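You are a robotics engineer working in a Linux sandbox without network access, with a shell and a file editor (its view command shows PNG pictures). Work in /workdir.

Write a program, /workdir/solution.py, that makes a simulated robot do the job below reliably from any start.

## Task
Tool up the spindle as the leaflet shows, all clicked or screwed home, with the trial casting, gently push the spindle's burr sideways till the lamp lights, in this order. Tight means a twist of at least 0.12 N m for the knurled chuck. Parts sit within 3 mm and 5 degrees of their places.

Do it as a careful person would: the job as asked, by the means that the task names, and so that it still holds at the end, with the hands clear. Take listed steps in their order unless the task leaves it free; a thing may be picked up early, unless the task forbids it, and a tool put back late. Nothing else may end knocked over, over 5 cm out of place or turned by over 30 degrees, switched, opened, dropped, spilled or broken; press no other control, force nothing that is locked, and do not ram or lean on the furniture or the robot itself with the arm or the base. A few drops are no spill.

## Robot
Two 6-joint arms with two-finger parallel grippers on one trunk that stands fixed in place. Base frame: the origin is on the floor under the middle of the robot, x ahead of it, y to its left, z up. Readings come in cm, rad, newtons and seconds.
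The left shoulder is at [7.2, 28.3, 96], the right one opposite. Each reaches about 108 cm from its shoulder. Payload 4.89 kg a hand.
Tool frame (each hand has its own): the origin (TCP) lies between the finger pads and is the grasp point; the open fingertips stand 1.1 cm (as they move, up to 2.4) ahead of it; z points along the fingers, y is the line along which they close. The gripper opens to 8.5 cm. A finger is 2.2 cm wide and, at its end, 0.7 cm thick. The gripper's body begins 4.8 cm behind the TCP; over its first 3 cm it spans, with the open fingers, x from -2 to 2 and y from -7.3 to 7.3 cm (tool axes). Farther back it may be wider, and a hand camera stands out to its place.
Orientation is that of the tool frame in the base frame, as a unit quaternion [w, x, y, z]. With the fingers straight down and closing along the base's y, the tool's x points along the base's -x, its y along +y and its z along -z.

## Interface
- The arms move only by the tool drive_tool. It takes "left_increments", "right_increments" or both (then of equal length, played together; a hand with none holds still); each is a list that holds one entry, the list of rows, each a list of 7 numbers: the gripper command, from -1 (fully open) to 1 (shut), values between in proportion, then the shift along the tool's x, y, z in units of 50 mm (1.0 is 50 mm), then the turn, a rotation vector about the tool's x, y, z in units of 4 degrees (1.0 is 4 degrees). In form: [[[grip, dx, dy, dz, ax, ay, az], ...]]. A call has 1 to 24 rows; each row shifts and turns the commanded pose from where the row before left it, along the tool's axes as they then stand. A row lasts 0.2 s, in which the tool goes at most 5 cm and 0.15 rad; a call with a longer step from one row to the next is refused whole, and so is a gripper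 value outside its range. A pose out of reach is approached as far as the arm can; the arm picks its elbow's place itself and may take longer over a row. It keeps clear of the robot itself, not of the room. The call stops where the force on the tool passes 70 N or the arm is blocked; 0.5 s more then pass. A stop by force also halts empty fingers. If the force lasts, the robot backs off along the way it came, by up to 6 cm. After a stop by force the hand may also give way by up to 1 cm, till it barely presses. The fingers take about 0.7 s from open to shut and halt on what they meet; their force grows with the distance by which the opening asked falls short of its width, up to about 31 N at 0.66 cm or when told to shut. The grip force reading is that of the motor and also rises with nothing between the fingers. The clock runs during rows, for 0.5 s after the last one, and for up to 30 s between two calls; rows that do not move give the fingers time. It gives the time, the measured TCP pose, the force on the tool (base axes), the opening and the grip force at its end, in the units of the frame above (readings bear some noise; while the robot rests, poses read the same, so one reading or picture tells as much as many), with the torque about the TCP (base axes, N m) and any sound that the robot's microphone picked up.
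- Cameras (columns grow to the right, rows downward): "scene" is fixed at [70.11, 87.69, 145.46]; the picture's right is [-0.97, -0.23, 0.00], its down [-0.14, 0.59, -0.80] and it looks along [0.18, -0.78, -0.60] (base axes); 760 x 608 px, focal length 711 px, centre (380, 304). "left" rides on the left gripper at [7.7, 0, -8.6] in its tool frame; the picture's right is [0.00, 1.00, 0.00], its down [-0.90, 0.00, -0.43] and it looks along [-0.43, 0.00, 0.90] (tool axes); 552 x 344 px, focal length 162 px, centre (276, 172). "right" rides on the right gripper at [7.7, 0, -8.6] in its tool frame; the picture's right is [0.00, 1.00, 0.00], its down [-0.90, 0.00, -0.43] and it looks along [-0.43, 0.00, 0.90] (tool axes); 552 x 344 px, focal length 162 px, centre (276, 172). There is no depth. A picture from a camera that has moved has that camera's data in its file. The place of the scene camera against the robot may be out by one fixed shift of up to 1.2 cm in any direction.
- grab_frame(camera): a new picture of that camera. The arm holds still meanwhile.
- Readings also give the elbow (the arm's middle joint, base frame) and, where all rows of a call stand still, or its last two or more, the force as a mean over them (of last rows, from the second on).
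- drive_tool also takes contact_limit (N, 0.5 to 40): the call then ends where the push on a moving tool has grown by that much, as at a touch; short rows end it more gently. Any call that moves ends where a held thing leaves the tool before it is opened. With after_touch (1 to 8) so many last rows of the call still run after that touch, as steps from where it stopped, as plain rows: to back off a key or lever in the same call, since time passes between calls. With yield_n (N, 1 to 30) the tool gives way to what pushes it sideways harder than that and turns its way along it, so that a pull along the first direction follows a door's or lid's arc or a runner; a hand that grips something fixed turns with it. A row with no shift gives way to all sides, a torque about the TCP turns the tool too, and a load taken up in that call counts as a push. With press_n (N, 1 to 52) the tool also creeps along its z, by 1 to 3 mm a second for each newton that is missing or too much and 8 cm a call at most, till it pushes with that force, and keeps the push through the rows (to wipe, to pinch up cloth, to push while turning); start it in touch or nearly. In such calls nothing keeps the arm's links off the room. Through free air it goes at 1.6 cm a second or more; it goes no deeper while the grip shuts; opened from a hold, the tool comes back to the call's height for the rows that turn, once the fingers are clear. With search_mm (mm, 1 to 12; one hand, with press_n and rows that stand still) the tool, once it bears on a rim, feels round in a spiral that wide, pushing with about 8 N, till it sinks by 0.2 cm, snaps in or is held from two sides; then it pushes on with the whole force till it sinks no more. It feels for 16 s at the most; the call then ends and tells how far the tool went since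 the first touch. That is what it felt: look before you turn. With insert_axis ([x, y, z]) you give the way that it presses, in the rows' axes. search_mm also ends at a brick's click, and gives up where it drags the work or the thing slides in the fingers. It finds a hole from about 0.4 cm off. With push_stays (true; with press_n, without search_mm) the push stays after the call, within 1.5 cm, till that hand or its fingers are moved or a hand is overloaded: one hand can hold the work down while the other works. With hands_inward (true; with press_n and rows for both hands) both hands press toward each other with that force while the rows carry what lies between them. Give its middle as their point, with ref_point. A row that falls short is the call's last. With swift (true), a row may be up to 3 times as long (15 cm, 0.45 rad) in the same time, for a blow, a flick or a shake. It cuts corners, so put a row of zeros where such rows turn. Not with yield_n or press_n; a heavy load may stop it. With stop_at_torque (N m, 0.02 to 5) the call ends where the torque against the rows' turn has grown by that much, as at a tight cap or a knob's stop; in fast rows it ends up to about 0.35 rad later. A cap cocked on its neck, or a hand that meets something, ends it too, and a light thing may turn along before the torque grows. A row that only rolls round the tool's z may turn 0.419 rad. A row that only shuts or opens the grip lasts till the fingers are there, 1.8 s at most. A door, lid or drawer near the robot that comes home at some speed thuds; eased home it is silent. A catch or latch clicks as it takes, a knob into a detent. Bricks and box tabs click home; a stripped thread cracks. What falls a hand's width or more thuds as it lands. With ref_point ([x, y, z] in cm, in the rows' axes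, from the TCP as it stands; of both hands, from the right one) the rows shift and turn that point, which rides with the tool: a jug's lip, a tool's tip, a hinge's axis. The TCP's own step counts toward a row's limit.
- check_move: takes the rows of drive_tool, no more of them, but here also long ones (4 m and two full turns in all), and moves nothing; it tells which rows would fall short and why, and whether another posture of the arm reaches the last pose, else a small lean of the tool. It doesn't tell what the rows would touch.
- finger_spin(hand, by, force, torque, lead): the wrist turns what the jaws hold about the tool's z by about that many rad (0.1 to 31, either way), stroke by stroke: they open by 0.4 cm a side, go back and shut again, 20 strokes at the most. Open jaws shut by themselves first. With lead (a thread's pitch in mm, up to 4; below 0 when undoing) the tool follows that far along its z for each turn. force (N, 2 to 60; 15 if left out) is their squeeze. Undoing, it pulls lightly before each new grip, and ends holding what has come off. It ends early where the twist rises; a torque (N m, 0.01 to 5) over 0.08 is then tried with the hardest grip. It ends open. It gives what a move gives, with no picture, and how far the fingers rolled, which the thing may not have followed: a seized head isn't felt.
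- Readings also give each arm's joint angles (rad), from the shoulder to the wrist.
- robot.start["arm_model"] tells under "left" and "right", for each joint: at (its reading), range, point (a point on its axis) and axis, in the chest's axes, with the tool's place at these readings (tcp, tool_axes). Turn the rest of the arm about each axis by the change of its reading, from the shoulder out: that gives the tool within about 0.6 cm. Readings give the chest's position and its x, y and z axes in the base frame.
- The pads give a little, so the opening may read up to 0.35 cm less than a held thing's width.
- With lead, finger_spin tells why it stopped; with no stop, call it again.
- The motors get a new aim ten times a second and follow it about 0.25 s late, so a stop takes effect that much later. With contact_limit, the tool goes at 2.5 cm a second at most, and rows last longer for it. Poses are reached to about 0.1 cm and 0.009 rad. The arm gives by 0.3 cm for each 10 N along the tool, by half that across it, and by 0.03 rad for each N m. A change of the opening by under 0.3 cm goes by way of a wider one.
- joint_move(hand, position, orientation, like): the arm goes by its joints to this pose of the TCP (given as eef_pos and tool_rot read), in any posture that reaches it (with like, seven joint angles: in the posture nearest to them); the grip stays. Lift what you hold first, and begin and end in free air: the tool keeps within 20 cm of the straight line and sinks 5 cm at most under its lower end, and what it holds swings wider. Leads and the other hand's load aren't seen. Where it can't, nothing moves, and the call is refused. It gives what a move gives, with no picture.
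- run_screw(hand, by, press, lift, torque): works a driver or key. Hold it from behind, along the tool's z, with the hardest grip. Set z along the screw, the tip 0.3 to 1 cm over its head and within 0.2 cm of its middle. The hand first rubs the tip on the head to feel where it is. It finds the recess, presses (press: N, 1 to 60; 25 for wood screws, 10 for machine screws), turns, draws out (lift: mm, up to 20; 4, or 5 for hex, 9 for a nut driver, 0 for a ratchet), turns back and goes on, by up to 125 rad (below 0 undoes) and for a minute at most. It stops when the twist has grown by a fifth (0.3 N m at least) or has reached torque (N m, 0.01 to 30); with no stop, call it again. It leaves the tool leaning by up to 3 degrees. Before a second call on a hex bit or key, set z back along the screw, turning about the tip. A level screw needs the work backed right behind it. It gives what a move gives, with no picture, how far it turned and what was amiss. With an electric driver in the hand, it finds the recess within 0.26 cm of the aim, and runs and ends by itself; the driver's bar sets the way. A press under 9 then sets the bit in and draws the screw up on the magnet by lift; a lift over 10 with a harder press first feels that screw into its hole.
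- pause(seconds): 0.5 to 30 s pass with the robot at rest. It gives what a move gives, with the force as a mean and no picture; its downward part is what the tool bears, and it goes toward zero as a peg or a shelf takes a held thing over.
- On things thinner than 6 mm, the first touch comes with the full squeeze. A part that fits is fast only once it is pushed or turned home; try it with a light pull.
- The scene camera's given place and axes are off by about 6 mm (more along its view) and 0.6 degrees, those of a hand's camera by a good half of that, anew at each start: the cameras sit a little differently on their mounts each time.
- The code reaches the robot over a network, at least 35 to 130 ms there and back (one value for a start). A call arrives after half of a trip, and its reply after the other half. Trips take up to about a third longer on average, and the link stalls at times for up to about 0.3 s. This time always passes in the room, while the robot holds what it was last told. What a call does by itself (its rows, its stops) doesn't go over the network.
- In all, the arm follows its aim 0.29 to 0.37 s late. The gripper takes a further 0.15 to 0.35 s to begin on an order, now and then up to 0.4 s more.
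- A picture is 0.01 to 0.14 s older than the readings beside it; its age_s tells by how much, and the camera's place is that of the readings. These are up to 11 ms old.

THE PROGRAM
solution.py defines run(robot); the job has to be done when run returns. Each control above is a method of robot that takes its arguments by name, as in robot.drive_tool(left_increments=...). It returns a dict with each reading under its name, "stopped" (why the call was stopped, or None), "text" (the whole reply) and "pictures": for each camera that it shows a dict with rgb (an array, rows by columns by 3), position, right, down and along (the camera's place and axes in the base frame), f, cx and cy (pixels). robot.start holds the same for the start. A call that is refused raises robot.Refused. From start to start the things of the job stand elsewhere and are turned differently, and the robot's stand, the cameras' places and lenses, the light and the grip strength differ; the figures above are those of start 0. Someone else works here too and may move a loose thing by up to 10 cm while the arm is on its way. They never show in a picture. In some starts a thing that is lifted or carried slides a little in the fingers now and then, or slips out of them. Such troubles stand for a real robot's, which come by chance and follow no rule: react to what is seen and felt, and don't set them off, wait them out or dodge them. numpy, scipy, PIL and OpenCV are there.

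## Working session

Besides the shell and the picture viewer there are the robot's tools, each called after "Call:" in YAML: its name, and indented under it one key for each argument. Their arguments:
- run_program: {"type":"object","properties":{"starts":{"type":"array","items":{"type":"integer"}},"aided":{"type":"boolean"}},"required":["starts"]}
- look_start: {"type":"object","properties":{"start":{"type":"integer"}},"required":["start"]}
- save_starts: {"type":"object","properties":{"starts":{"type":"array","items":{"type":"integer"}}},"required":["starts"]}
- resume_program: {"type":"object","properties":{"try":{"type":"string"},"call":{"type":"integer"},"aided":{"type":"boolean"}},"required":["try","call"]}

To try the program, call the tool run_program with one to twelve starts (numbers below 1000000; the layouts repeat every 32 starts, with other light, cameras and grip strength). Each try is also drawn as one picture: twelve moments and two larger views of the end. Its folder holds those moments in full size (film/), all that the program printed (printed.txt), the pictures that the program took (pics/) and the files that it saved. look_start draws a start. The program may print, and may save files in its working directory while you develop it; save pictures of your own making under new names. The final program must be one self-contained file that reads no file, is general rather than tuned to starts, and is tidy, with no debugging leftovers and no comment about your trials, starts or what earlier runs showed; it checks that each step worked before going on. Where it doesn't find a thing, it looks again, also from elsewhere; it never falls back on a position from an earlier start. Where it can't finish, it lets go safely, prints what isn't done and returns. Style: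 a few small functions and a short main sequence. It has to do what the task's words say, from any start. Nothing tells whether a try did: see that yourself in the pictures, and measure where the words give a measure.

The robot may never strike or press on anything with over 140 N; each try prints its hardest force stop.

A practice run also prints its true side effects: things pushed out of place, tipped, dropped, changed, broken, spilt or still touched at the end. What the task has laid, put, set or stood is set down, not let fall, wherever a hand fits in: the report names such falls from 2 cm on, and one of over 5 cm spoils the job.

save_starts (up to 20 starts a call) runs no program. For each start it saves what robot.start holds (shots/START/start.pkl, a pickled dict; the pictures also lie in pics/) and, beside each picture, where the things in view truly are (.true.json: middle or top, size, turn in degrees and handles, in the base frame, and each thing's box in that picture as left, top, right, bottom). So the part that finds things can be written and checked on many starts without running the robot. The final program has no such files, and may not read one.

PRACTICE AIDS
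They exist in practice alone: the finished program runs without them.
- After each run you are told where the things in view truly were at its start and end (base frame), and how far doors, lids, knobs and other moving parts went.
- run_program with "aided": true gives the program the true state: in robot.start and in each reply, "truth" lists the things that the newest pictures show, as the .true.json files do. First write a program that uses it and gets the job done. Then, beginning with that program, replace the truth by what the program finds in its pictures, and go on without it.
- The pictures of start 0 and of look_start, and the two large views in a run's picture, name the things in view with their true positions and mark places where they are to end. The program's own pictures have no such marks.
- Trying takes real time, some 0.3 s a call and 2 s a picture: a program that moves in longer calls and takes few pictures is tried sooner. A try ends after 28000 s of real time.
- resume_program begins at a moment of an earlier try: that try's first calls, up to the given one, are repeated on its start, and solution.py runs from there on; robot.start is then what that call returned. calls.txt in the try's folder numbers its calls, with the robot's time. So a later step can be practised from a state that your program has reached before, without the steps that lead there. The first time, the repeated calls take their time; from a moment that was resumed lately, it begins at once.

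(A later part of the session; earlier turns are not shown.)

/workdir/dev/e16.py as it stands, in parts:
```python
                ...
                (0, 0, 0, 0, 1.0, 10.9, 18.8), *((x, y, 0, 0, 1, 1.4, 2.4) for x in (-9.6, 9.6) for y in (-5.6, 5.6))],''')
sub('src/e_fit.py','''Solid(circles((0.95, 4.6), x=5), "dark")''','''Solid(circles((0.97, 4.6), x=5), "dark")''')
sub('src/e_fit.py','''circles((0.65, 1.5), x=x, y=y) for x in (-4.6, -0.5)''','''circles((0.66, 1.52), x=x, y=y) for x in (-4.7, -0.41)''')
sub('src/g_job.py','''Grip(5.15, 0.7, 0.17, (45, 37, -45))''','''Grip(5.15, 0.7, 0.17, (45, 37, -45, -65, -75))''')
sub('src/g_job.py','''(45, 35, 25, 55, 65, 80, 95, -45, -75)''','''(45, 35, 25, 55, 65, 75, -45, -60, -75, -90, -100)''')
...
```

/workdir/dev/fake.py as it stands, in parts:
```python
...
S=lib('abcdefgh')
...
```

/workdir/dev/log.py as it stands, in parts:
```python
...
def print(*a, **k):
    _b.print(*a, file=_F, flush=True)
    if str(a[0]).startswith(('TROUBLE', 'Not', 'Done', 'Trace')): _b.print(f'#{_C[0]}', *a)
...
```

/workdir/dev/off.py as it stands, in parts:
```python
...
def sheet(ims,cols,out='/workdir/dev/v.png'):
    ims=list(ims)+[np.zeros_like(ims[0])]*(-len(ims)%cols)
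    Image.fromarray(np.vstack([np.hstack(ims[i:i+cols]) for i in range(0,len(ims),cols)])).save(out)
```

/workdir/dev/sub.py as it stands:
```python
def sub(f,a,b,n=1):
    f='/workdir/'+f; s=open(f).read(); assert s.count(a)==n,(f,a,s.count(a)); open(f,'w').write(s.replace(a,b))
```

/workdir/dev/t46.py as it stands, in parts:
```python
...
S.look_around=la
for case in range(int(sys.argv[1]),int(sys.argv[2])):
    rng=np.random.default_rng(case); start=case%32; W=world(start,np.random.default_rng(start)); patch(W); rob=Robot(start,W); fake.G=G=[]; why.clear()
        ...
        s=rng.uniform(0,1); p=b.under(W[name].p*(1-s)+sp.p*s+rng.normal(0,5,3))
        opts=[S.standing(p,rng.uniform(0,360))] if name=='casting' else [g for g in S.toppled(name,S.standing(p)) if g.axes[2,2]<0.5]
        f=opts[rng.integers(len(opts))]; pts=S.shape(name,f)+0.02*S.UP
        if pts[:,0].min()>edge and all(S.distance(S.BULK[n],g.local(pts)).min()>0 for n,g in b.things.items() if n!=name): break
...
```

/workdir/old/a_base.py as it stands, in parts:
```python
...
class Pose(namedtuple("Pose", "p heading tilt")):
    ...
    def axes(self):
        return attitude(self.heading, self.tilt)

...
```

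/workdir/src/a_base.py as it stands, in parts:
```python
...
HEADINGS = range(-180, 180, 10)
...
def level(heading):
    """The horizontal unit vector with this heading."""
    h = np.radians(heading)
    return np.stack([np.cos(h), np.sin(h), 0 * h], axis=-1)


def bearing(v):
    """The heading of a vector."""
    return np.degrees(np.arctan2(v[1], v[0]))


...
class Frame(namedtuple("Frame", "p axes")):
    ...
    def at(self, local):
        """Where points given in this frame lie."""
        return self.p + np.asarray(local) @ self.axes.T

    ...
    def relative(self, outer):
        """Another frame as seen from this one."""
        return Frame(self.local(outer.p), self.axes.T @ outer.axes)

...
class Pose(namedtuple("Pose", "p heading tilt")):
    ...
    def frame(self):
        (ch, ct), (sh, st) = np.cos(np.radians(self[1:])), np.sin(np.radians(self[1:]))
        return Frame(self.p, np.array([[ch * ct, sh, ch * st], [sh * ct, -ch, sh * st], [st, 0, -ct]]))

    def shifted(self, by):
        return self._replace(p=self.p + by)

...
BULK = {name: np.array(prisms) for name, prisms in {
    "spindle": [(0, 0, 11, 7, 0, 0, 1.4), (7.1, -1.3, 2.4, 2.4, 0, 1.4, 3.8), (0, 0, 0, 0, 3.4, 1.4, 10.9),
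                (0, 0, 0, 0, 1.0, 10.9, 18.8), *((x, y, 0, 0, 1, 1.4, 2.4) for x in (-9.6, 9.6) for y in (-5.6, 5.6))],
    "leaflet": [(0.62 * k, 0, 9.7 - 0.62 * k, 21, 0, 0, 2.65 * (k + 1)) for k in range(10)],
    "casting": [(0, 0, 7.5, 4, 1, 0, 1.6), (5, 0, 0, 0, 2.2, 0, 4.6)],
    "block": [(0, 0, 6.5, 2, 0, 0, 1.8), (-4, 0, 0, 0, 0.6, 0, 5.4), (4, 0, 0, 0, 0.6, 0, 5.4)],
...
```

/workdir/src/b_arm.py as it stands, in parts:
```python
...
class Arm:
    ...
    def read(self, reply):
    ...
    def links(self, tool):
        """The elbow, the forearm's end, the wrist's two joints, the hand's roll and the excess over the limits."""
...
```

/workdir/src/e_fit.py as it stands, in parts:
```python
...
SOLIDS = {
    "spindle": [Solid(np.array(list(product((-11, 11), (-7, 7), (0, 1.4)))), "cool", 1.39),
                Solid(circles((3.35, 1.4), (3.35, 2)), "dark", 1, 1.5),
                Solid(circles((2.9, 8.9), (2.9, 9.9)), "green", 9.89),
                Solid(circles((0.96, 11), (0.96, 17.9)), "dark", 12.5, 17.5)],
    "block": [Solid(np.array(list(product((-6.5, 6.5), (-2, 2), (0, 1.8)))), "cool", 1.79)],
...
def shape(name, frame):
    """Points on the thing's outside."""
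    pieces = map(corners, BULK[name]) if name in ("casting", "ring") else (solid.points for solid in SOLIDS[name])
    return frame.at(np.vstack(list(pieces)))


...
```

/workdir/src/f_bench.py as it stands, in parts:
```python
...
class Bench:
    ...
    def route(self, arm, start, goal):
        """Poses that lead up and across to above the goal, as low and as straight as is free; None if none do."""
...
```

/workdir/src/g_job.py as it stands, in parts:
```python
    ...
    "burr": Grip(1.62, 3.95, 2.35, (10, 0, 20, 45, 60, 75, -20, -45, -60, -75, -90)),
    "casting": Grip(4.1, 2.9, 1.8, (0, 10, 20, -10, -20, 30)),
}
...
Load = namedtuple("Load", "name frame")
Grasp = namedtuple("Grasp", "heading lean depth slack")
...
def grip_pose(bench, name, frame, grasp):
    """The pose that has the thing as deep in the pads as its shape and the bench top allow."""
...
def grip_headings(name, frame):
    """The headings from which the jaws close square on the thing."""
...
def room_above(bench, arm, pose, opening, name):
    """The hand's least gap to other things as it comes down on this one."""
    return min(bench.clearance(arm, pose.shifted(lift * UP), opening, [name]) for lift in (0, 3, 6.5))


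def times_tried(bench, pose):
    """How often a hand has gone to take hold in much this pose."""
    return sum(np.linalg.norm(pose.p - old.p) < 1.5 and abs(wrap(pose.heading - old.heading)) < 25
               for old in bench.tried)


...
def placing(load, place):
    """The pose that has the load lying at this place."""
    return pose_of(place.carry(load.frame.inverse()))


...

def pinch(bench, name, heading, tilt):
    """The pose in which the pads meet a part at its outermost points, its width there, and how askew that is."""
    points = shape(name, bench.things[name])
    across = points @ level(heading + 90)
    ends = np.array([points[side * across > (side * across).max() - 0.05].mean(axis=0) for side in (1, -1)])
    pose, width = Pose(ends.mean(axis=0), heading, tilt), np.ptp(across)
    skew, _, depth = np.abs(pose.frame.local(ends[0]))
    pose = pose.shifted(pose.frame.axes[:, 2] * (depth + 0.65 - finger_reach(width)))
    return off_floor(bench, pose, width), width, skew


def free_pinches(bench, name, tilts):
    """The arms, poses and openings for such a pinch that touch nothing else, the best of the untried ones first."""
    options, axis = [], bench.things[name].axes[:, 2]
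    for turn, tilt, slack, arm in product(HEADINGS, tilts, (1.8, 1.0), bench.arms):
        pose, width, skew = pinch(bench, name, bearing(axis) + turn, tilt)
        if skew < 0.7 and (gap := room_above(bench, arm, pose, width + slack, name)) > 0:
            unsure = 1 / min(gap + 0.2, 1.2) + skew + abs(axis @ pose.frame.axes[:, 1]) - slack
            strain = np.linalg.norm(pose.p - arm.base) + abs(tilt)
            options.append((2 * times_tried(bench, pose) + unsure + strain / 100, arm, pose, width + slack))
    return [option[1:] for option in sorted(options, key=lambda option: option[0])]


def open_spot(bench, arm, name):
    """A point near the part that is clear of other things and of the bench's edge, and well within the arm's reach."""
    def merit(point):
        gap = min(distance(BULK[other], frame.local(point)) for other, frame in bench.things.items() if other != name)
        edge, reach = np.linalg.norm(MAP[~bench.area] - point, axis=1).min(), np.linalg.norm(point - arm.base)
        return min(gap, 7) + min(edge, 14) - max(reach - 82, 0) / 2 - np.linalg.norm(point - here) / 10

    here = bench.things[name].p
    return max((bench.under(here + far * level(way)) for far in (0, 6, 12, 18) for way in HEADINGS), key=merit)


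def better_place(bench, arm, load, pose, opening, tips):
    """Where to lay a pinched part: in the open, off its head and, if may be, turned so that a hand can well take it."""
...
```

```bash
cd /workdir/dev; python3 - <<'E'
s=open('t46.py').read()
s=s.replace("for case in range(int(sys.argv[1]),int(sys.argv[2])):","IM=[]\nfor case in eval(sys.argv[1]):")
s=s.replace("    try:\n        if name==","""    if len(sys.argv)>2:
        im=np.full((330,330,3),255,'u1'); px=lambda q:(165+10*np.c_[-(q[:,1]-p[1]),-(q[:,0]-p[0])]).astype(np.int32)
        for n,g in b.things.items():
            for piece in ([x.points for x in S.SOLIDS[n]] if n in('boot','chuck','burr') else map(S.corners,S.BULK[n])):
                cv2.polylines(im,[cv2.convexHull(px(g.at(piece)))],True,(255,0,0) if n==name else (0,0,0),1)
        cv2.putText(im,f'{case} {name} {p[:2].round()}',(4,16),0,0.5,(0,0,255),1); im[:,0]=im[0]=128; IM.append(im); continue
    try:
        if name==""")
s+="if IM: sheet(IM,6)\n"
open('t46.py','w').write(s)
E
python3 t46.py "[7,55,216,148,54,98,85,88,90,91,115,165,218,230,236,249,268,166]" draw
```

```text
(no output)
```

View /workdir/dev/v.png

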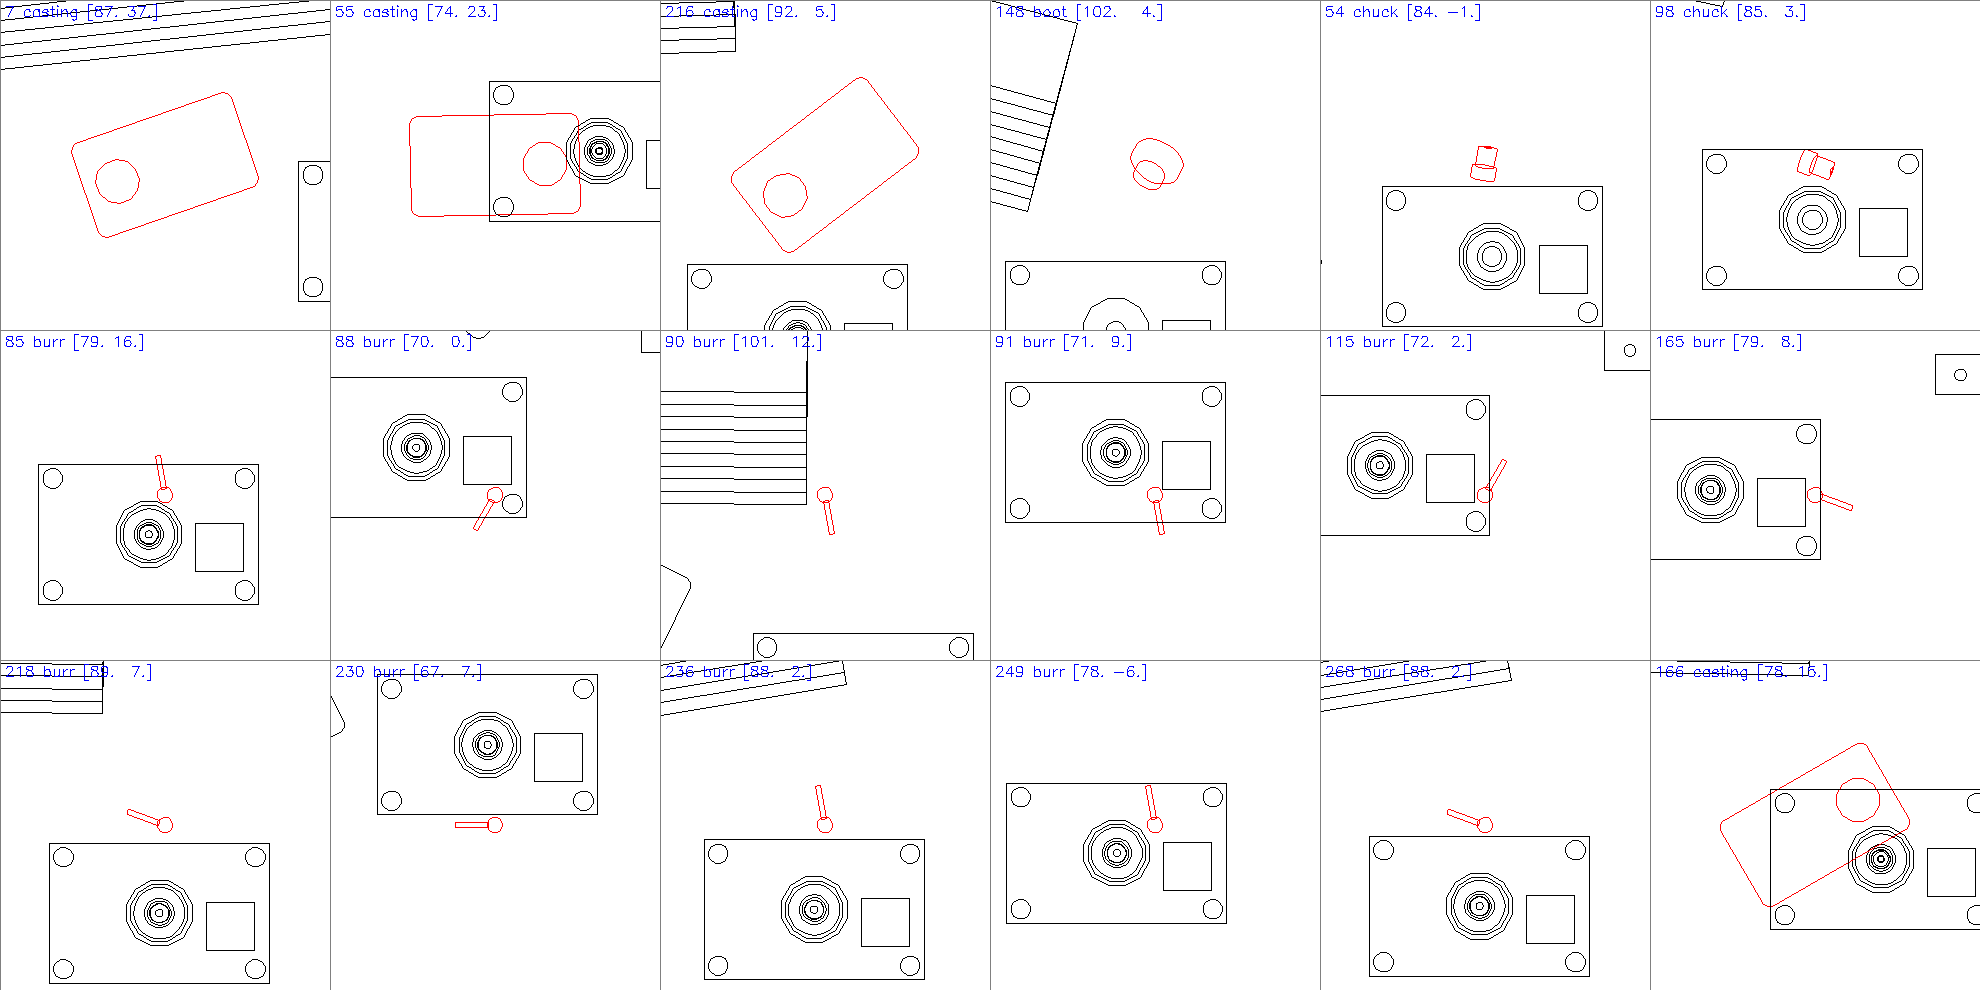

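```bash
cd /workdir; cp -r src src_old12; python3 - <<'E'
import sys; sys.path.insert(0,'dev')
from sub import sub
f='src/g_job.py'
sub(f,'''def pinch(bench, name, heading, tilt):
    """The pose in which the pads meet a part at its outermost points, its width there, and how askew that is."""
    points = shape(name, bench.things[name])
''','''def pieces(name, frame, heading):
    """What the jaws may close on from this heading: the whole part or, across a burr, its ball or its shank."""
    if name == "burr" and abs(frame.axes[:, 2] @ level(heading + 90)) < 0.6:
        return [frame.at(solid.points) for solid in SOLIDS[name][:1 + (frame.axes[2, 2] < 0.3)]]
    return [shape(name, frame)]


def pinch(bench, points, heading, tilt):
    """The pose in which the pads meet the outermost of these points, the width there, and how askew that is."""
''')
sub(f,'''        pose, width, skew = pinch(bench, name, bearing(axis) + turn, tilt)
        if skew < 0.7 and (gap := room_above(bench, arm, pose, width + slack, name)) > 0:
            unsure = 1 / min(gap + 0.2, 1.2) + skew + abs(axis @ pose.frame.axes[:, 1]) - slack
            strain = np.linalg.norm(pose.p - arm.base) + abs(tilt)
            options.append((2 * times_tried(bench, pose) + unsure + strain / 100, arm, pose, width + slack))
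''','''        for rank, points in enumerate(pieces(name, bench.things[name], bearing(axis) + turn)):
            pose, width, skew = pinch(bench, points, bearing(axis) + turn, tilt)
            if skew < 0.7 and (gap := room_above(bench, arm, pose, width + slack, name)) > 0:
                unsure = rank + 1 / min(gap + 0.2, 1.2) + skew + abs(axis @ pose.frame.axes[:, 1]) - slack
                strain = np.linalg.norm(pose.p - arm.base) + abs(tilt)
                options.append((2 * times_tried(bench, pose) + unsure + strain / 100, arm, pose, width + slack))
''')
sub(f,'(0, 10, 20, -10, -20, 30))','(0, 10, 20, -10, -20, 30, -30, 45))')
sub('src/e_fit.py','''    pieces = map(corners, BULK[name]) if name in ("casting", "ring") else (solid.points for solid in SOLIDS[name])
    return frame.at(np.vstack(list(pieces)))''','''    points = map(corners, BULK[name]) if name in ("casting", "ring") else (solid.points for solid in SOLIDS[name])
    return frame.at(np.vstack(list(points)))''')
E
cd dev; (timeout 560 python3 t46.py "[7,216,148,54,85,88,90]" > /tmp/a.txt &  timeout 560 python3 t46.py "[91,115,165,218,230,236,249,268]" > /tmp/b.txt; wait); cat /tmp/a.txt /tmp/b.txt | cut -c1-150
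```

```text
7 FAIL casting [-24.4   6.6   0. ] 3 ['no hand can take the casting as it lies', 'no hand can take the casting as it lies', 'no hand can take the cast
216 FAIL casting [ 2.7 17.   0. ] 3 ['no hand can take the casting as it lies', 'no hand can take the casting as it lies', 'no hand can take the casti
148 FAIL boot [ 3.9 16.6  0. ] 29 ['no hand can take the boot as it lies', 'no hand can take the boot as it lies', 'no hand can take the boot as it li
54 FAIL chuck [-0.7  9.2  0. ] 7 ['no hand can take the chuck as it lies', 'no hand can take the chuck as it lies', 'no hand can take the chuck as it 
85 ok burr [1.6 3.9 1.4] 4 ['no hand can take the burr as it lies']
88 ok burr [ 7.9 -4.7  1.4] 2 ['no hand can take the burr as it lies']
90 FAIL burr [-3.8 20.9  0. ] 5 ['no hand can take the burr as it lies', 'no hand can take the burr as it lies', 'no hand can take the burr as it lies
91 ok burr [ 3.9 -4.2  1.4] 3 ['no hand can take the burr as it lies']
115 FAIL burr [10.5 -3.   1.4] 9 ['no hand can take the burr as it lies', 'no hand can take the burr as it lies', 'no hand can take the burr as it lie
165 ok burr [10.5 -0.5  1.4] 4 ['no hand can take the burr as it lies']
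218 ok burr [0.6 8.8 0. ] 3 ['no hand can take the burr as it lies']
230 FAIL burr [ 0.7 -8.   0. ] 90 ['no hand can take the burr as it lies', 'no hand can take the burr as it lies', 'no hand can take the burr as it li
236 FAIL burr [1.1 8.5 0. ] 6 ['no hand can take the burr as it lies', 'no hand can take the burr as it lies', 'no hand can take the burr as it lies',
249 FAIL burr [3.8 2.8 1.4] 7 ['no hand can take the burr as it lies', 'no hand can take the burr as it lies', 'no hand can take the burr as it lies',
268 ok burr [0.5 8.1 0. ] 2 ['no hand can take the burr as it lies']
```

```bash
cd /workdir; sed -i 's/(0, 10, 20, -10, -20, 30, -30, 45))/(0, 10, 20, -10, -20, 30))/' src/g_job.py; cd dev; python3 - <<'E'
s=open('t46.py').read()
s=s[:s.index("    if len(sys.argv)>2:")]
s+='''    print('==',case,name,p)
    if name=='casting':
        for arm in b.arms:
          for off in(0,-20,20):
            for h in S.grip_headings(name,f):
                out=[]
                for lean in(-20,0,20,45):
                    pose=S.grip_pose(b,name,f,S.Grasp(h+off,lean,2,1.8)); L=arm.links(pose.frame); load=S.Load(name,pose.frame.relative(f))
                    out.append((lean,round(S.room_above(b,arm,pose,5.9,name),1),round(L.roll),round(L.excess),round(S.room_above(b,arm,S.placing(load,b.places[name]),5,name),1)))
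                print(arm.side,round(h),off,out)
    else:
        P=S.free_pinches(b,name,(0,20,40,55,-20,-35)); print(len(P))
        for arm,pose,op in P[:3]:
            load=S.Load(name,pose.frame.relative(f)); pl=S.better_place(b,arm,load,pose,op,(0,)); print(arm.side,pose,round(op,1),S.open_spot(b,arm,name),pl and pl.p,bool(b.route(arm,arm.pose,pose.shifted(6*S.UP))))
'''
open('t47.py','w').write(s)
E
python3 t47.py "[7,216,148,236,230,115]" | sed 's/np.float64//g'
```

```text
== 7 casting [86.6 37.4 74. ]
right 19 0 [(-20, -1.0, -161, 321, -1.0), (0, -1.0, -159, 239, -1.0), (20, -1.0, -159, 168, -1.0), (45, -1.0, -162, 110, -1.0)]
right 199 0 [(-20, -1.0, 21, 168, -1.0), (0, -1.0, 21, 239, -1.0), (20, -1.0, 19, 321, -1.0), (45, -1.0, 13, 428, -1.0)]
right 19 -20 [(-20, -1.0, -143, 302, -1.0), (0, -1.0, -139, 239, -1.0), (20, -1.0, -138, 185, -1.0), (45, -1.0, -142, 143, -1.0)]
right 199 -20 [(-20, -1.0, 42, 185, -1.0), (0, -1.0, 41, 239, -1.0), (20, -1.0, 37, 302, -1.0), (45, -1.0, 27, 389, -1.0)]
right 19 20 [(-20, -1.0, -179, 330, -1.0), (0, -1.0, -179, 239, -1.0), (20, -1.0, -179, 159, -1.0), (45, -1.0, -179, 91, -1.0)]
right 199 20 [(-20, -1.0, 1, 159, -1.0), (0, -1.0, 1, 239, -1.0), (20, -1.0, 1, 330, -1.0), (45, -1.0, 1, 447, -1.0)]
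left 19 0 [(-20, -1.0, 172, 4, (5.6)), (0, -1.0, 171, 3, (5.7)), (20, -1.0, 170, 2, (5.6)), (45, -1.0, 171, 3, -1.0)]
left 199 0 [(-20, (5.8), -10, -30, -1.0), (0, (5.9), -9, -38, -1.0), (20, (5.6), -8, -39, -1.0), (45, -1.0, -5, 74, -1.0)]
left 19 -20 [(-20, -1.0, -171, 3, (5.6)), (0, -1.0, -169, 1, (5.7)), (20, -1.0, -169, 1, (5.6)), (45, -1.0, -170, 2, -1.0)]
left 199 -20 [(-20, (5.8), 11, -30, (5.6)), (0, (5.9), 11, -38, (5.7)), (20, (5.5), 9, -35, (5.6)), (45, -1.0, 6, 81, (5.0))]
left 19 20 [(-20, (3.4), 155, -13, (5.6)), (0, (5.9), 151, -17, (5.7)), (20, (5.8), 149, -19, (5.5)), (45, (5.1), 152, -16, -1.0)]
left 199 20 [(-20, (5.8), -31, -32, (4.3)), (0, (5.9), -29, -38, (5.7)), (20, (5.8), -25, -46, (5.6)), (45, -1.0, -17, 45, (5.0))]
== 216 casting [92.   5.3 74. ]
right 37 0 [(-20, -1.0, 168, 151, -1.0), (0, -1.0, 166, 59, -1.0), (20, (0.2), 166, -2, -1.0), (45, -1.0, 168, 0, -1.0)]
right 217 0 [(-20, (0.2), -14, -23, -1.0), (0, -1.0, -14, 59, -1.0), (20, -1.0, -12, 151, -1.0), (45, -1.0, -8, 267, -1.0)]
right 37 -20 [(-20, -1.0, -174, 149, -1.0), (0, -1.0, -174, 59, -1.0), (20, -1.0, -173, 5, -1.0), (45, -1.0, -174, 6, -1.0)]
right 217 -20 [(-20, (-2.2), 7, -20, -1.0), (0, -1.0, 6, 59, -1.0), (20, -1.0, 6, 149, -1.0), (45, -1.0, 4, 263, -1.0)]
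right 37 20 [(-20, -1.0, 151, 142, -1.0), (0, -1.0, 146, 59, -1.0), (20, (1.9), 145, -15, -1.0), (45, (1.4), 149, -19, -1.0)]
right 217 20 [(-20, (1.9), -35, -15, -1.0), (0, -1.0, -34, 59, -1.0), (20, -1.0, -29, 142, -1.0), (45, -1.0, -21, 248, -1.0)]
left 37 0 [(-20, -1.0, 135, 26, -1.0), (0, (-0.3), 130, -25, -1.0), (20, (-4.8), 127, -41, (3.5)), (45, (-1.7), 129, -29, (3.3))]
left 217 0 [(-20, (-4.8), -53, -44, (3.5)), (0, (-0.3), -50, -25, -1.0), (20, -1.0, -45, 26, -1.0), (45, -1.0, -33, 99, -1.0)]
left 37 -20 [(-20, -1.0, 154, 49, -1.0), (0, (-0.3), 150, -18, -1.0), (20, (-3.7), 148, -20, -1.0), (45, (-3.2), 152, -16, (2.7))]
left 217 -20 [(-20, (-3.7), -32, -42, -1.0), (0, (-0.3), -30, -25, -1.0), (20, -1.0, -26, 49, -1.0), (45, -1.0, -18, 147, -1.0)]
left 37 20 [(-20, -1.0, 116, -3, -1.0), (0, (-0.3), 110, -25, -1.0), (20, (-3.8), 105, -38, -1.0), (45, (-6.1), 102, -20, -1.0)]
left 217 20 [(-20, (-3.8), -75, -38, (0.9)), (0, (-0.3), -70, -25, -1.0), (20, -1.0, -64, -3, -1.0), (45, -1.0, -51, 35, -1.0)]
== 148 boot [101.6   4.1  74. ]
10
left Pose(p=array([101.5,   4.5,  77.7]), heading=(129.99999999999997), tilt=-35) 7.1 [99.5  8.8 74. ] None True
left Pose(p=array([101.4,   4.5,  77.6]), heading=(310.0), tilt=40) 7.1 [99.5  8.8 74. ] None True
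left Pose(p=array([101.3,   4.4,  77.6]), heading=(320.0), tilt=40) 7.1 [99.5  8.8 74. ] None True
== 236 burr [88.5  1.9 74. ]
0
== 230 burr [67.   7.3 74. ]
41
left Pose(p=array([66.6,  8.9, 77.2]), heading=(-180.0), tilt=-20) 6.5 [74.7 20.4 74. ] None True
right Pose(p=array([66.6,  8.9, 77.2]), heading=(-180.0), tilt=-20) 6.5 [76.  -4.4 74. ] None True
left Pose(p=array([66.6,  8.9, 77.2]), heading=(0.0), tilt=20) 6.5 [74.7 20.4 74. ] None True
== 115 burr [72.   2.5 75.4]
0
```

```bash
cd /workdir; python3 - <<'E'
import sys; sys.path.insert(0,'dev')
from sub import sub
sub('src/g_job.py','for far in (0, 6, 12, 18) for way in HEADINGS','for far in range(0, 31, 6) for way in HEADINGS')
sub('src/g_job.py','return min(gap, 7) + min(edge, 14)','return 2 * min(gap, 7) + min(edge, 14)')
E
awk 'length>120' src/*.py; cd dev; (timeout 570 python3 t46.py "[148,230,*range(300,450)]" > /tmp/a.txt &  timeout 570 python3 t46.py "range(450,600)" > /tmp/b.txt; wait); cat /tmp/a.txt /tmp/b.txt > /tmp/c.txt; wc -l < /tmp/c.txt; head -2 /tmp/c.txt | cut -c1-100; grep -v " ok " /tmp/c.txt | cut -c1-90; grep " ok " /tmp/c.txt | sed 's/.*\] [0-9]* \[//' | sort | uniq -c | sort -rn | cut -c1-220
```

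```text
302
148 FAIL boot [ 3.9 16.6  0. ] 43 ['no hand can take the boot as it lies', 'no hand can take the boo
230 ok burr [ 0.7 -8.   0. ] 3 ['no hand can take the burr as it lies']
148 FAIL boot [ 3.9 16.6  0. ] 43 ['no hand can take the boot as it lies', 'no hand can ta
319 FAIL casting [2.3 2.3 1.4] 3 ['no hand can take the casting as it lies', 'no hand can 
341 FAIL casting [-10.8  -0.3   1.4] 3 ['no hand can take the casting as it lies', 'no han
346 FAIL burr [3.7 8.7 0. ] 8 ['no hand can take the burr as it lies', 'no hand can take t
360 FAIL casting [-2.8 -1.1  1.4] 2 ['no hand can take the casting as it lies', 'no hand c
367 FAIL burr [2.6 4.8 1.4] 7 ['no hand can take the burr as it lies', 'no hand can take t
374 FAIL casting [4.1 6.9 1.4] 3 ['no hand can take the casting as it lies', 'no hand can 
404 FAIL casting [ 1.2 -1.9  1.4] 3 ['no hand can take the casting as it lies', 'no hand c
412 FAIL casting [ 1.5 -1.7  1.4] 3 ['no hand can take the casting as it lies', 'no hand c
423 FAIL burr [6.4 8.1 0. ] 7 ['no hand can take the burr as it lies', 'no hand can take t
431 FAIL casting [-1.6  2.1  1.4] 2 ['no hand can take the casting as it lies', 'no hand c
434 FAIL casting [2.7 2.4 1.4] 3 ['no hand can take the casting as it lies', 'no hand can 
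438 FAIL casting [-4.2  5.7  1.4] 67 ['the left arm has no free way', 'the left arm has no
448 FAIL casting [1.6 0.8 1.4] 2 ['no hand can take the casting as it lies', 'no hand can 
492 FAIL casting [-7.7  5.1  1.4] 2 ['no hand can take the casting as it lies', 'no hand c
504 FAIL casting [ 8.9 27.4  0. ] 2 ['no hand can take the casting as it lies', 'no hand c
514 FAIL casting [-8.2  3.9  1.4] 80 ['the left arm has no free way', 'the left arm has no
531 FAIL burr [0.1 8.1 0. ] 13 ['no hand can take the burr as it lies', 'no hand can take 
536 FAIL casting [12.3 18.2  0. ] 2 ['no hand can take the casting as it lies', 'no hand c
550 FAIL casting [14.1  9.1  0. ] 3 ['no hand can take the casting as it lies', 'no hand c
571 FAIL casting [-1.4  2.7  1.4] 3 ['no hand can take the casting as it lies', 'no hand c
    194 ]
     41 'no hand can take the boot as it lies']
     24 'no hand can take the chuck as it lies']
     20 'no hand can take the burr as it lies']
      2 'no hand can take the boot as it lies', 'no hand can take the boot as it lies']
```

```bash
cd /workdir; ls; wc -l src/*.py solution.py; diff <(cat src/*.py) solution.py | head -200
```

```text
dev
old
pics
runs
shots
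solution.py
src
src_old1
src_old10
src_old11
src_old12
src_old2
src_old3
src_old4
src_old5
src_old6
src_old7
src_old8
src_old9
start0
x8.py
   182 src/a_base.py
   105 src/b_arm.py
    61 src/c_view.py
    69 src/d_find.py
   147 src/e_fit.py
   176 src/f_bench.py
   535 src/g_job.py
  1261 solution.py
  2536 total
522,523c522,523
<     points = map(corners, BULK[name]) if name in ("casting", "ring") else (solid.points for solid in SOLIDS[name])
<     return frame.at(np.vstack(list(points)))
---
>     pieces = map(corners, BULK[name]) if name in ("casting", "ring") else (solid.points for solid in SOLIDS[name])
>     return frame.at(np.vstack(list(pieces)))
580c580
<         self.things, self.places, self.views, self.tried, self.area = {}, {}, [], [], None
---
>         self.things, self.places, self.views, self.pinches, self.area = {}, {}, [], [], None
794,797c794,796
<         poses = [holding(load.frame, foot, heading + swing) for foot in feet for swing in (-8, 8, 0)]
<         free = all(bench.clearance(arm, pose, 7, ["spindle", *SEAT]) > 1 and arm.roll_between(start, pose) < 200
<                    for pose in poses)
<         if free and bench.route(arm, start, poses[-1]):
---
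>         poses = (holding(load.frame, foot, heading + swing) for foot in feet for swing in (-8, 8))
>         if all(bench.clearance(arm, pose, 7, ["spindle", *SEAT]) > 1 and arm.roll_between(start, pose) < 200
>                for pose in poses):
816,821d814
< def times_tried(bench, pose):
<     """How often a hand has gone to take hold in much this pose."""
<     return sum(np.linalg.norm(pose.p - old.p) < 1.5 and abs(wrap(pose.heading - old.heading)) < 25
<                for old in bench.tried)
< 
< 
823c816
<     """The arms and grasps that touch nothing else, best first; for the parts, without those that keep failing."""
---
>     """The arms and grasps that touch nothing else, best first."""
829c822
<         if gap > 0.05 and (name == "casting" or times_tried(bench, pose) < 3):
---
>         if gap > 0.05:
887,889c880
<     pose = grip_pose(bench, name, bench.things[name], grasp)
<     bench.tried.append(pose)
<     bench.travel(arm, pose.shifted(6 * UP))
---
>     bench.travel(arm, grip_pose(bench, name, bench.things[name], grasp).shifted(6 * UP))
958,966c949,951
< def pieces(name, frame, heading):
<     """What the jaws may close on from this heading: the whole part or, across a burr, its ball or its shank."""
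<     if name == "burr" and abs(frame.axes[:, 2] @ level(heading + 90)) < 0.6:
<         return [frame.at(solid.points) for solid in SOLIDS[name][:1 + (frame.axes[2, 2] < 0.3)]]
<     return [shape(name, frame)]
< 
< 
< def pinch(bench, points, heading, tilt):
<     """The pose in which the pads meet the outermost of these points, the width there, and how askew that is."""
---
> def pinch(bench, name, heading, tilt):
>     """The pose in which the pads meet a part at its outermost points, its width there, and how askew that is."""
>     points = shape(name, bench.things[name])
979,984c964,970
<         for rank, points in enumerate(pieces(name, bench.things[name], bearing(axis) + turn)):
<             pose, width, skew = pinch(bench, points, bearing(axis) + turn, tilt)
<             if skew < 0.7 and (gap := room_above(bench, arm, pose, width + slack, name)) > 0:
<                 unsure = rank + 1 / min(gap + 0.2, 1.2) + skew + abs(axis @ pose.frame.axes[:, 1]) - slack
<                 strain = np.linalg.norm(pose.p - arm.base) + abs(tilt)
<                 options.append((2 * times_tried(bench, pose) + unsure + strain / 100, arm, pose, width + slack))
---
>         pose, width, skew = pinch(bench, name, bearing(axis) + turn, tilt)
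>         if skew < 0.7 and (gap := room_above(bench, arm, pose, width + slack, name)) > 0:
>             tried = sum(np.linalg.norm(pose.p - old.p) < 1.5 and abs(wrap(pose.heading - old.heading)) < 25
>                         for old in bench.pinches)
>             unsure = 1 / min(gap + 0.2, 1.2) + skew + abs(axis @ pose.frame.axes[:, 1]) - slack
>             strain = np.linalg.norm(pose.p - arm.base) + abs(tilt)
>             options.append((2 * tried + unsure + strain / 100, arm, pose, width + slack))
993c979
<         return 2 * min(gap, 7) + min(edge, 14) - max(reach - 82, 0) / 2 - np.linalg.norm(point - here) / 10
---
>         return min(gap, 7) + min(edge, 14) - max(reach - 82, 0) / 2 - np.linalg.norm(point - here) / 10
996c982
<     return max((bench.under(here + far * level(way)) for far in range(0, 31, 6) for way in HEADINGS), key=merit)
---
>     return max((bench.under(here + far * level(way)) for far in (0, 6, 12, 18) for way in HEADINGS), key=merit)
1024c1010
<             bench.tried.append(pose)
---
>             bench.pinches.append(pose)
```

```bash
cd /workdir; (cd dev; timeout 400 python3 fake.py 0 5 | tail -10); cat src/*.py > solution.py; cp solution.py dev/solution_068.py; awk 'length>120' solution.py | wc -l
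```

```text
0 940 5.1 ['boot r20/45/2', 'ring r30/45/2', 'chuck l-30/45/2', 'burr l10/10/2', 'casting l263/0/2'] ok
5 1020 5.1 ['boot r30/45/2', 'ring r0/37/2', 'chuck r0/45/2', 'burr l-40/10/2', 'casting l40/0/2'] ok
0
```

```bash
cd /workdir; cat src/a_base.py src/b_arm.py
```

```text
"""Tool up the floating spindle (boot, ring, chuck, burr) and try it with the casting.

The hand cameras find the things by fitting their outlines; the parts are seated by feel, and each step is checked by
its click, its twist or the lamp. The main sequence is in run(), at the end.

Lengths are in cm, forces in N, headings and tilts in degrees.
"""
from collections import namedtuple
from contextlib import suppress
from functools import cached_property
from itertools import cycle, product, takewhile

import cv2
import numpy as np
from scipy import ndimage
from scipy.optimize import least_squares
from scipy.spatial.transform import Rotation

UP = np.array([0.0, 0.0, 1.0])
BENCH_TOP = 74.0
HEADINGS = range(-180, 180, 10)
ATTEMPTS = 10


class Trouble(Exception):
    """A step did not work."""


# ---------------------------------------------------------------- geometry

def unit(v):
    return v / np.linalg.norm(v, axis=-1, keepdims=True)


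def level(heading):
    """The horizontal unit vector with this heading."""
    h = np.radians(heading)
    return np.stack([np.cos(h), np.sin(h), 0 * h], axis=-1)


def bearing(v):
    """The heading of a vector."""
    return np.degrees(np.arctan2(v[1], v[0]))


def wrap(angle):
    """The same angle, between -180 and 180."""
    return (angle + 180) % 360 - 180


def nearest_to(heading, headings=HEADINGS):
    """The headings, those nearest to this one first."""
    return sorted(headings, key=lambda other: abs(wrap(other - heading)))


def turned(rotvec):
    return Rotation.from_rotvec(rotvec).as_matrix()


class Frame(namedtuple("Frame", "p axes")):
    """Where a thing is: its origin, and its axes as columns."""

    def at(self, local):
        """Where points given in this frame lie."""
        return self.p + np.asarray(local) @ self.axes.T

    def local(self, points):
        """Points as seen from this frame."""
        return (points - self.p) @ self.axes

    def carry(self, inner):
        """Where a frame given in this one lies."""
        return Frame(self.at(inner.p), self.axes @ inner.axes)

    def relative(self, outer):
        """Another frame as seen from this one."""
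        return Frame(self.local(outer.p), self.axes.T @ outer.axes)

    def inverse(self):
        return self.relative(standing(0 * UP))

    def nudged(self, step):
        """Shifted along and turned about its own axes."""
        return self.carry(Frame(step[:3], turned(step[3:6])))


def standing(p, heading=0.0):
    """The frame of an upright thing with its foot at this point."""
    return Frame(np.asarray(p, float), turned(np.radians(heading) * UP))


class Pose(namedtuple("Pose", "p heading tilt")):
    """A pose of the TCP with level jaws: the camera is on the heading's side, and the fingers lean that way."""

    @property
    def frame(self):
        (ch, ct), (sh, st) = np.cos(np.radians(self[1:])), np.sin(np.radians(self[1:]))
        return Frame(self.p, np.array([[ch * ct, sh, ch * st], [sh * ct, -ch, sh * st], [st, 0, -ct]]))

    def shifted(self, by):
        return self._replace(p=self.p + by)

    def at_height(self, z):
        return self.shifted((z - self.p[2]) * UP)


def pose_of(frame):
    p, axes = frame
    heading = bearing(np.cross(UP, axes[:, 1]))
    return Pose(p, heading, np.degrees(np.arctan2(axes[:, 2] @ level(heading), -axes[2, 2])))


def line(start, goal, long_way=False, step=4.0):
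    """The poses from start to goal, each one row from the last."""
    turn, lean = wrap(goal.heading - start.heading), goal.tilt - start.tilt
    turn -= np.copysign(360, turn) * long_way
    count = int(max(np.linalg.norm(goal.p - start.p) / step, np.hypot(turn, lean) / 7.5)) + 1
    return [Pose(start.p + s * (goal.p - start.p), start.heading + s * turn, start.tilt + s * lean)
            for s in np.arange(1, count + 1) / count]


# ---------------------------------------------------------------- shapes

# Each thing as rounded prisms over its foot: x, y, half length, half width, radius, bottom, top.
BULK = {name: np.array(prisms) for name, prisms in {
    "spindle": [(0, 0, 11, 7, 0, 0, 1.4), (7.1, -1.3, 2.4, 2.4, 0, 1.4, 3.8), (0, 0, 0, 0, 3.4, 1.4, 10.9),
                (0, 0, 0, 0, 1.0, 10.9, 18.8), *((x, y, 0, 0, 1, 1.4, 2.4) for x in (-9.6, 9.6) for y in (-5.6, 5.6))],
    "leaflet": [(0.62 * k, 0, 9.7 - 0.62 * k, 21, 0, 0, 2.65 * (k + 1)) for k in range(10)],
    "casting": [(0, 0, 7.5, 4, 1, 0, 1.6), (5, 0, 0, 0, 2.2, 0, 4.6)],
    "block": [(0, 0, 6.5, 2, 0, 0, 1.8), (-4, 0, 0, 0, 0.6, 0, 5.4), (4, 0, 0, 0, 0.6, 0, 5.4)],
    "boot": [(0, 0, 0, 0, 2.6, 0, 1.8), (0, 0, 0, 0, 2.0, 0, 3.2)],
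    "ring": [(0, 0, 0, 0, 2.95, 0, 1.1)],
    "chuck": [(0, 0, 0, 0, 1.2, 0, 3.2)],
    "burr": [(0, 0, 0, 0, 0.3, 0, 3.2), (0, 0, 0, 0, 0.8, 3.2, 4.75)],
}.items()}


def distance(prisms, points):
    """From points to the nearest of the prisms."""
    points = points[..., None, :]
    side = np.linalg.norm(np.maximum(np.abs(points[..., :2] - prisms[:, :2]) - prisms[:, 2:4], 0), axis=-1)
    over = np.maximum(points[..., 2] - prisms[:, 6], prisms[:, 5] - points[..., 2])
    return np.hypot(np.maximum(side - prisms[:, 4], 0), np.maximum(over, 0)).min(axis=-1)


def corners(prism):
    """Points around the prism's bottom and top."""
    x, y, length, width, radius, *heights = prism
    around = level(np.arange(15, 360, 30))
    outline = [x, y, 0] + np.sign(around) * [length, width, 0] + around * radius
    return np.vstack([outline + z * UP for z in heights])


def spheres(prisms, frame):
    """Spheres that fill the prisms, as x, y, z, radius."""
    return np.array([(*frame.at([x + i * length, y + j * width, z]), radius)
                     for x, y, length, width, radius, *heights in prisms for z in heights
                     for i in np.linspace(-1, 1, int(length) + 1) for j in np.linspace(-1, 1, int(width) + 1)])


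def finger_reach(opening):
    """How far the fingertips stand ahead of the TCP."""
    return np.sqrt(5.7 ** 2 - (opening / 2 - 0.63) ** 2) - 3.3


def finger_prisms(opening):
    """The fingers and their links in the tool's frame."""
    half, tip = opening / 2, finger_reach(opening)
    one = np.array([(0, half + 0.4, 1.1, 0.4, 0, tip - 1.5, tip), (0, half + 0.9, 1.1, 0.9, 0, tip - 4, tip - 1.5),
                    (0, half + 1.4, 1.5, 1.7, 0, tip - 6.2, tip - 4), (0, half / 2 + 2.9, 1.9, 3, 0, -8.5, tip - 6.2)])
    return np.vstack([one, one * [1, -1, 1, 1, 1, 1, 1], (0, 0, 2, 3.4, 0, -8.5, -5.6)])


def hand_spheres(opening):
    """The fingertips, the fingers' links, and the hand's body and camera in the tool's frame, as x, y, z, radius."""
    half, tip = opening / 2, finger_reach(opening)
    tips = [(x, half + 0.45, tip - back, 0.55) for back in (0.5, 1.4) for x in (-0.6, 0.6)]
    tips += [(0, half + 0.9, tip - 2.8, 1.2)]
    links = [(0, half + 1.4, tip - 5, 1.7), (0, half / 2 + 3, -7.3, 2.3), (0, 1.2, -7.1, 2.3)]
    body = [(0, 0, -11.5, 4.5), (0, 0, -16, 4.8), (0, 0, -20, 5.2), (-4.7, 0, -10.3, 2.5), (-4.7, 0, -12.7, 2.5),
            (8, 0, -9.8, 2.8), (5, 0, -12, 2)]
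    return *(np.vstack([one, np.multiply(one, [1, -1, 1, 1])]) for one in (tips, links)), np.array(body)


# ---------------------------------------------------------------- the arms

Links = namedtuple("Links", "elbow end inner outer roll excess")


class Arm:
    """One arm: its latest readings, its reach and its basic moves."""

    UPPER, FORE, OFFSET, WRIST, HAND = 42.5, 39.2, 13.4, 10.0, 24.2
    ROLL_LIMIT = 168

    def __init__(self, robot, side):
        self.robot, self.side = robot, side
        self.inward = 1 if side == "right" else -1
        self.base = np.add(robot.start["chest position"], robot.start["arm_model"][side]["point"][0])
        self.rest = Pose(np.array([48.0, -50.0 * self.inward, 112.0]), 180, 0)
        self.grip, self.load = 1.0, None
        self.clicked = self.popped = False
        # Learnt from the pictures: the error of the camera's place, and the bench top and the spindle as it sees them.
        self.mount, self.bench_colour, self.spindle = np.zeros(6), None, None
        self.read(robot.start)

    def read(self, reply):
        w, x, y, z = reply[self.side + "_tool_rot"]
        self.frame = Frame(np.array(reply[self.side + "_eef_pos"]), Rotation.from_quat([x, y, z, w]).as_matrix())
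        # Wherever the arm stands, it must be able to move on: near a limit, that limit gives way a little.
        self.allowed_excess = max(self.links(self.frame).excess + 1, 0)
        self.opening = reply[self.side + "_grip_width"]
        self.stopped = reply["stopped"]
        heard = " ".join(line for line in reply["text"].splitlines() if line.startswith("heard"))
        self.clicked |= "snap" in heard
        self.popped |= "pop" in heard
        return reply

    @property
    def pose(self):
        return pose_of(self.frame)

    def links(self, tool):
        """The elbow, the forearm's end, the wrist's two joints, the hand's roll and the excess over the limits."""
        x, y, z = tool.axes.T
        outer = tool.p - self.HAND * z
        reach = outer - self.base
        swing = bearing(reach) - self.inward * np.degrees(np.arcsin(self.OFFSET / np.hypot(*reach[:2])))
        across = level(swing + 90)
        link = unit(np.cross(z, across))
        inner = outer - self.WRIST * link
        end = inner - self.inward * self.OFFSET * across
        span = np.linalg.norm(end - self.base)
        roll = bearing([-link @ x, link @ y])
        stretch = span - (self.UPPER + self.FORE - 0.8)
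        excess = max(abs(roll) - self.ROLL_LIMIT, 10 * stretch, 30 - span, 100 * (abs(z @ across) - 0.9))
        along = (self.UPPER ** 2 - self.FORE ** 2 + span ** 2) / (2 * span)
        way = (end - self.base) / span
        elbow = self.base + along * way + np.sqrt(max(self.UPPER ** 2 - along ** 2, 0)) * np.cross(way, across)
        return Links(elbow, end, inner, outer, roll, excess)

    def roll_between(self, start, goal):
        """How far the last joint turns from one pose to the other."""
        return abs(self.links(start.frame).roll - self.links(goal.frame).roll)

    def above(self, pose, height):
        """The pose raised to this height, or as far as the arm reaches."""
        raised = line(pose, pose.at_height(max(height, pose.p[2])), step=2)
        return [pose, *takewhile(lambda pose: self.links(pose.frame).excess < self.allowed_excess, raised)][-1]

    def call(self, control, **arguments):
        try:
            return self.read(getattr(self.robot, control)(**arguments))
        except self.robot.Refused as refusal:
            raise Trouble(f"the robot refused a move ({refusal})") from refusal

    def drive(self, rows, **how):
        for first in range(0, len(rows), 24):
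            self.call("drive_tool", **{self.side + "_increments": [rows[first:first + 24]]}, **how)
            if self.stopped:
                break

    def follow(self, poses, **how):
        """Go through these poses, one to a row."""
        frames = [self.frame] + [pose.frame for pose in poses]
        steps = [a.relative(b) for a, b in zip(frames, frames[1:])]
        self.drive([np.r_[self.grip, p / 5, Rotation.from_matrix(axes).as_rotvec(degrees=True) / 4].tolist()
                    for p, axes in steps], **how)

    def hold_still(self, rows=1, **how):
        self.drive([[self.grip] + [0.0] * 6] * rows, **how)

    def press(self, force, way, rows, **how):
        """Creep this way until the push has reached the force."""
        self.hold_still(rows, press_n=force, insert_axis=(way @ self.frame.axes).tolist(), **how)

    def jaws(self, opening):
        self.grip = float(np.clip(1 - opening / 4.25, -1, 1))
        self.hold_still()

    def settle(self, pose):
        """A short and exact move through free air."""
        x, y, z, w = Rotation.from_matrix(pose.frame.axes).as_quat().tolist()
        self.call("joint_move", hand=self.side, position=pose.p.tolist(), orientation=[w, x, y, z])

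    def look(self):
        return View(self, self.robot.grab_frame(camera=self.side)["pictures"][self.side])
```

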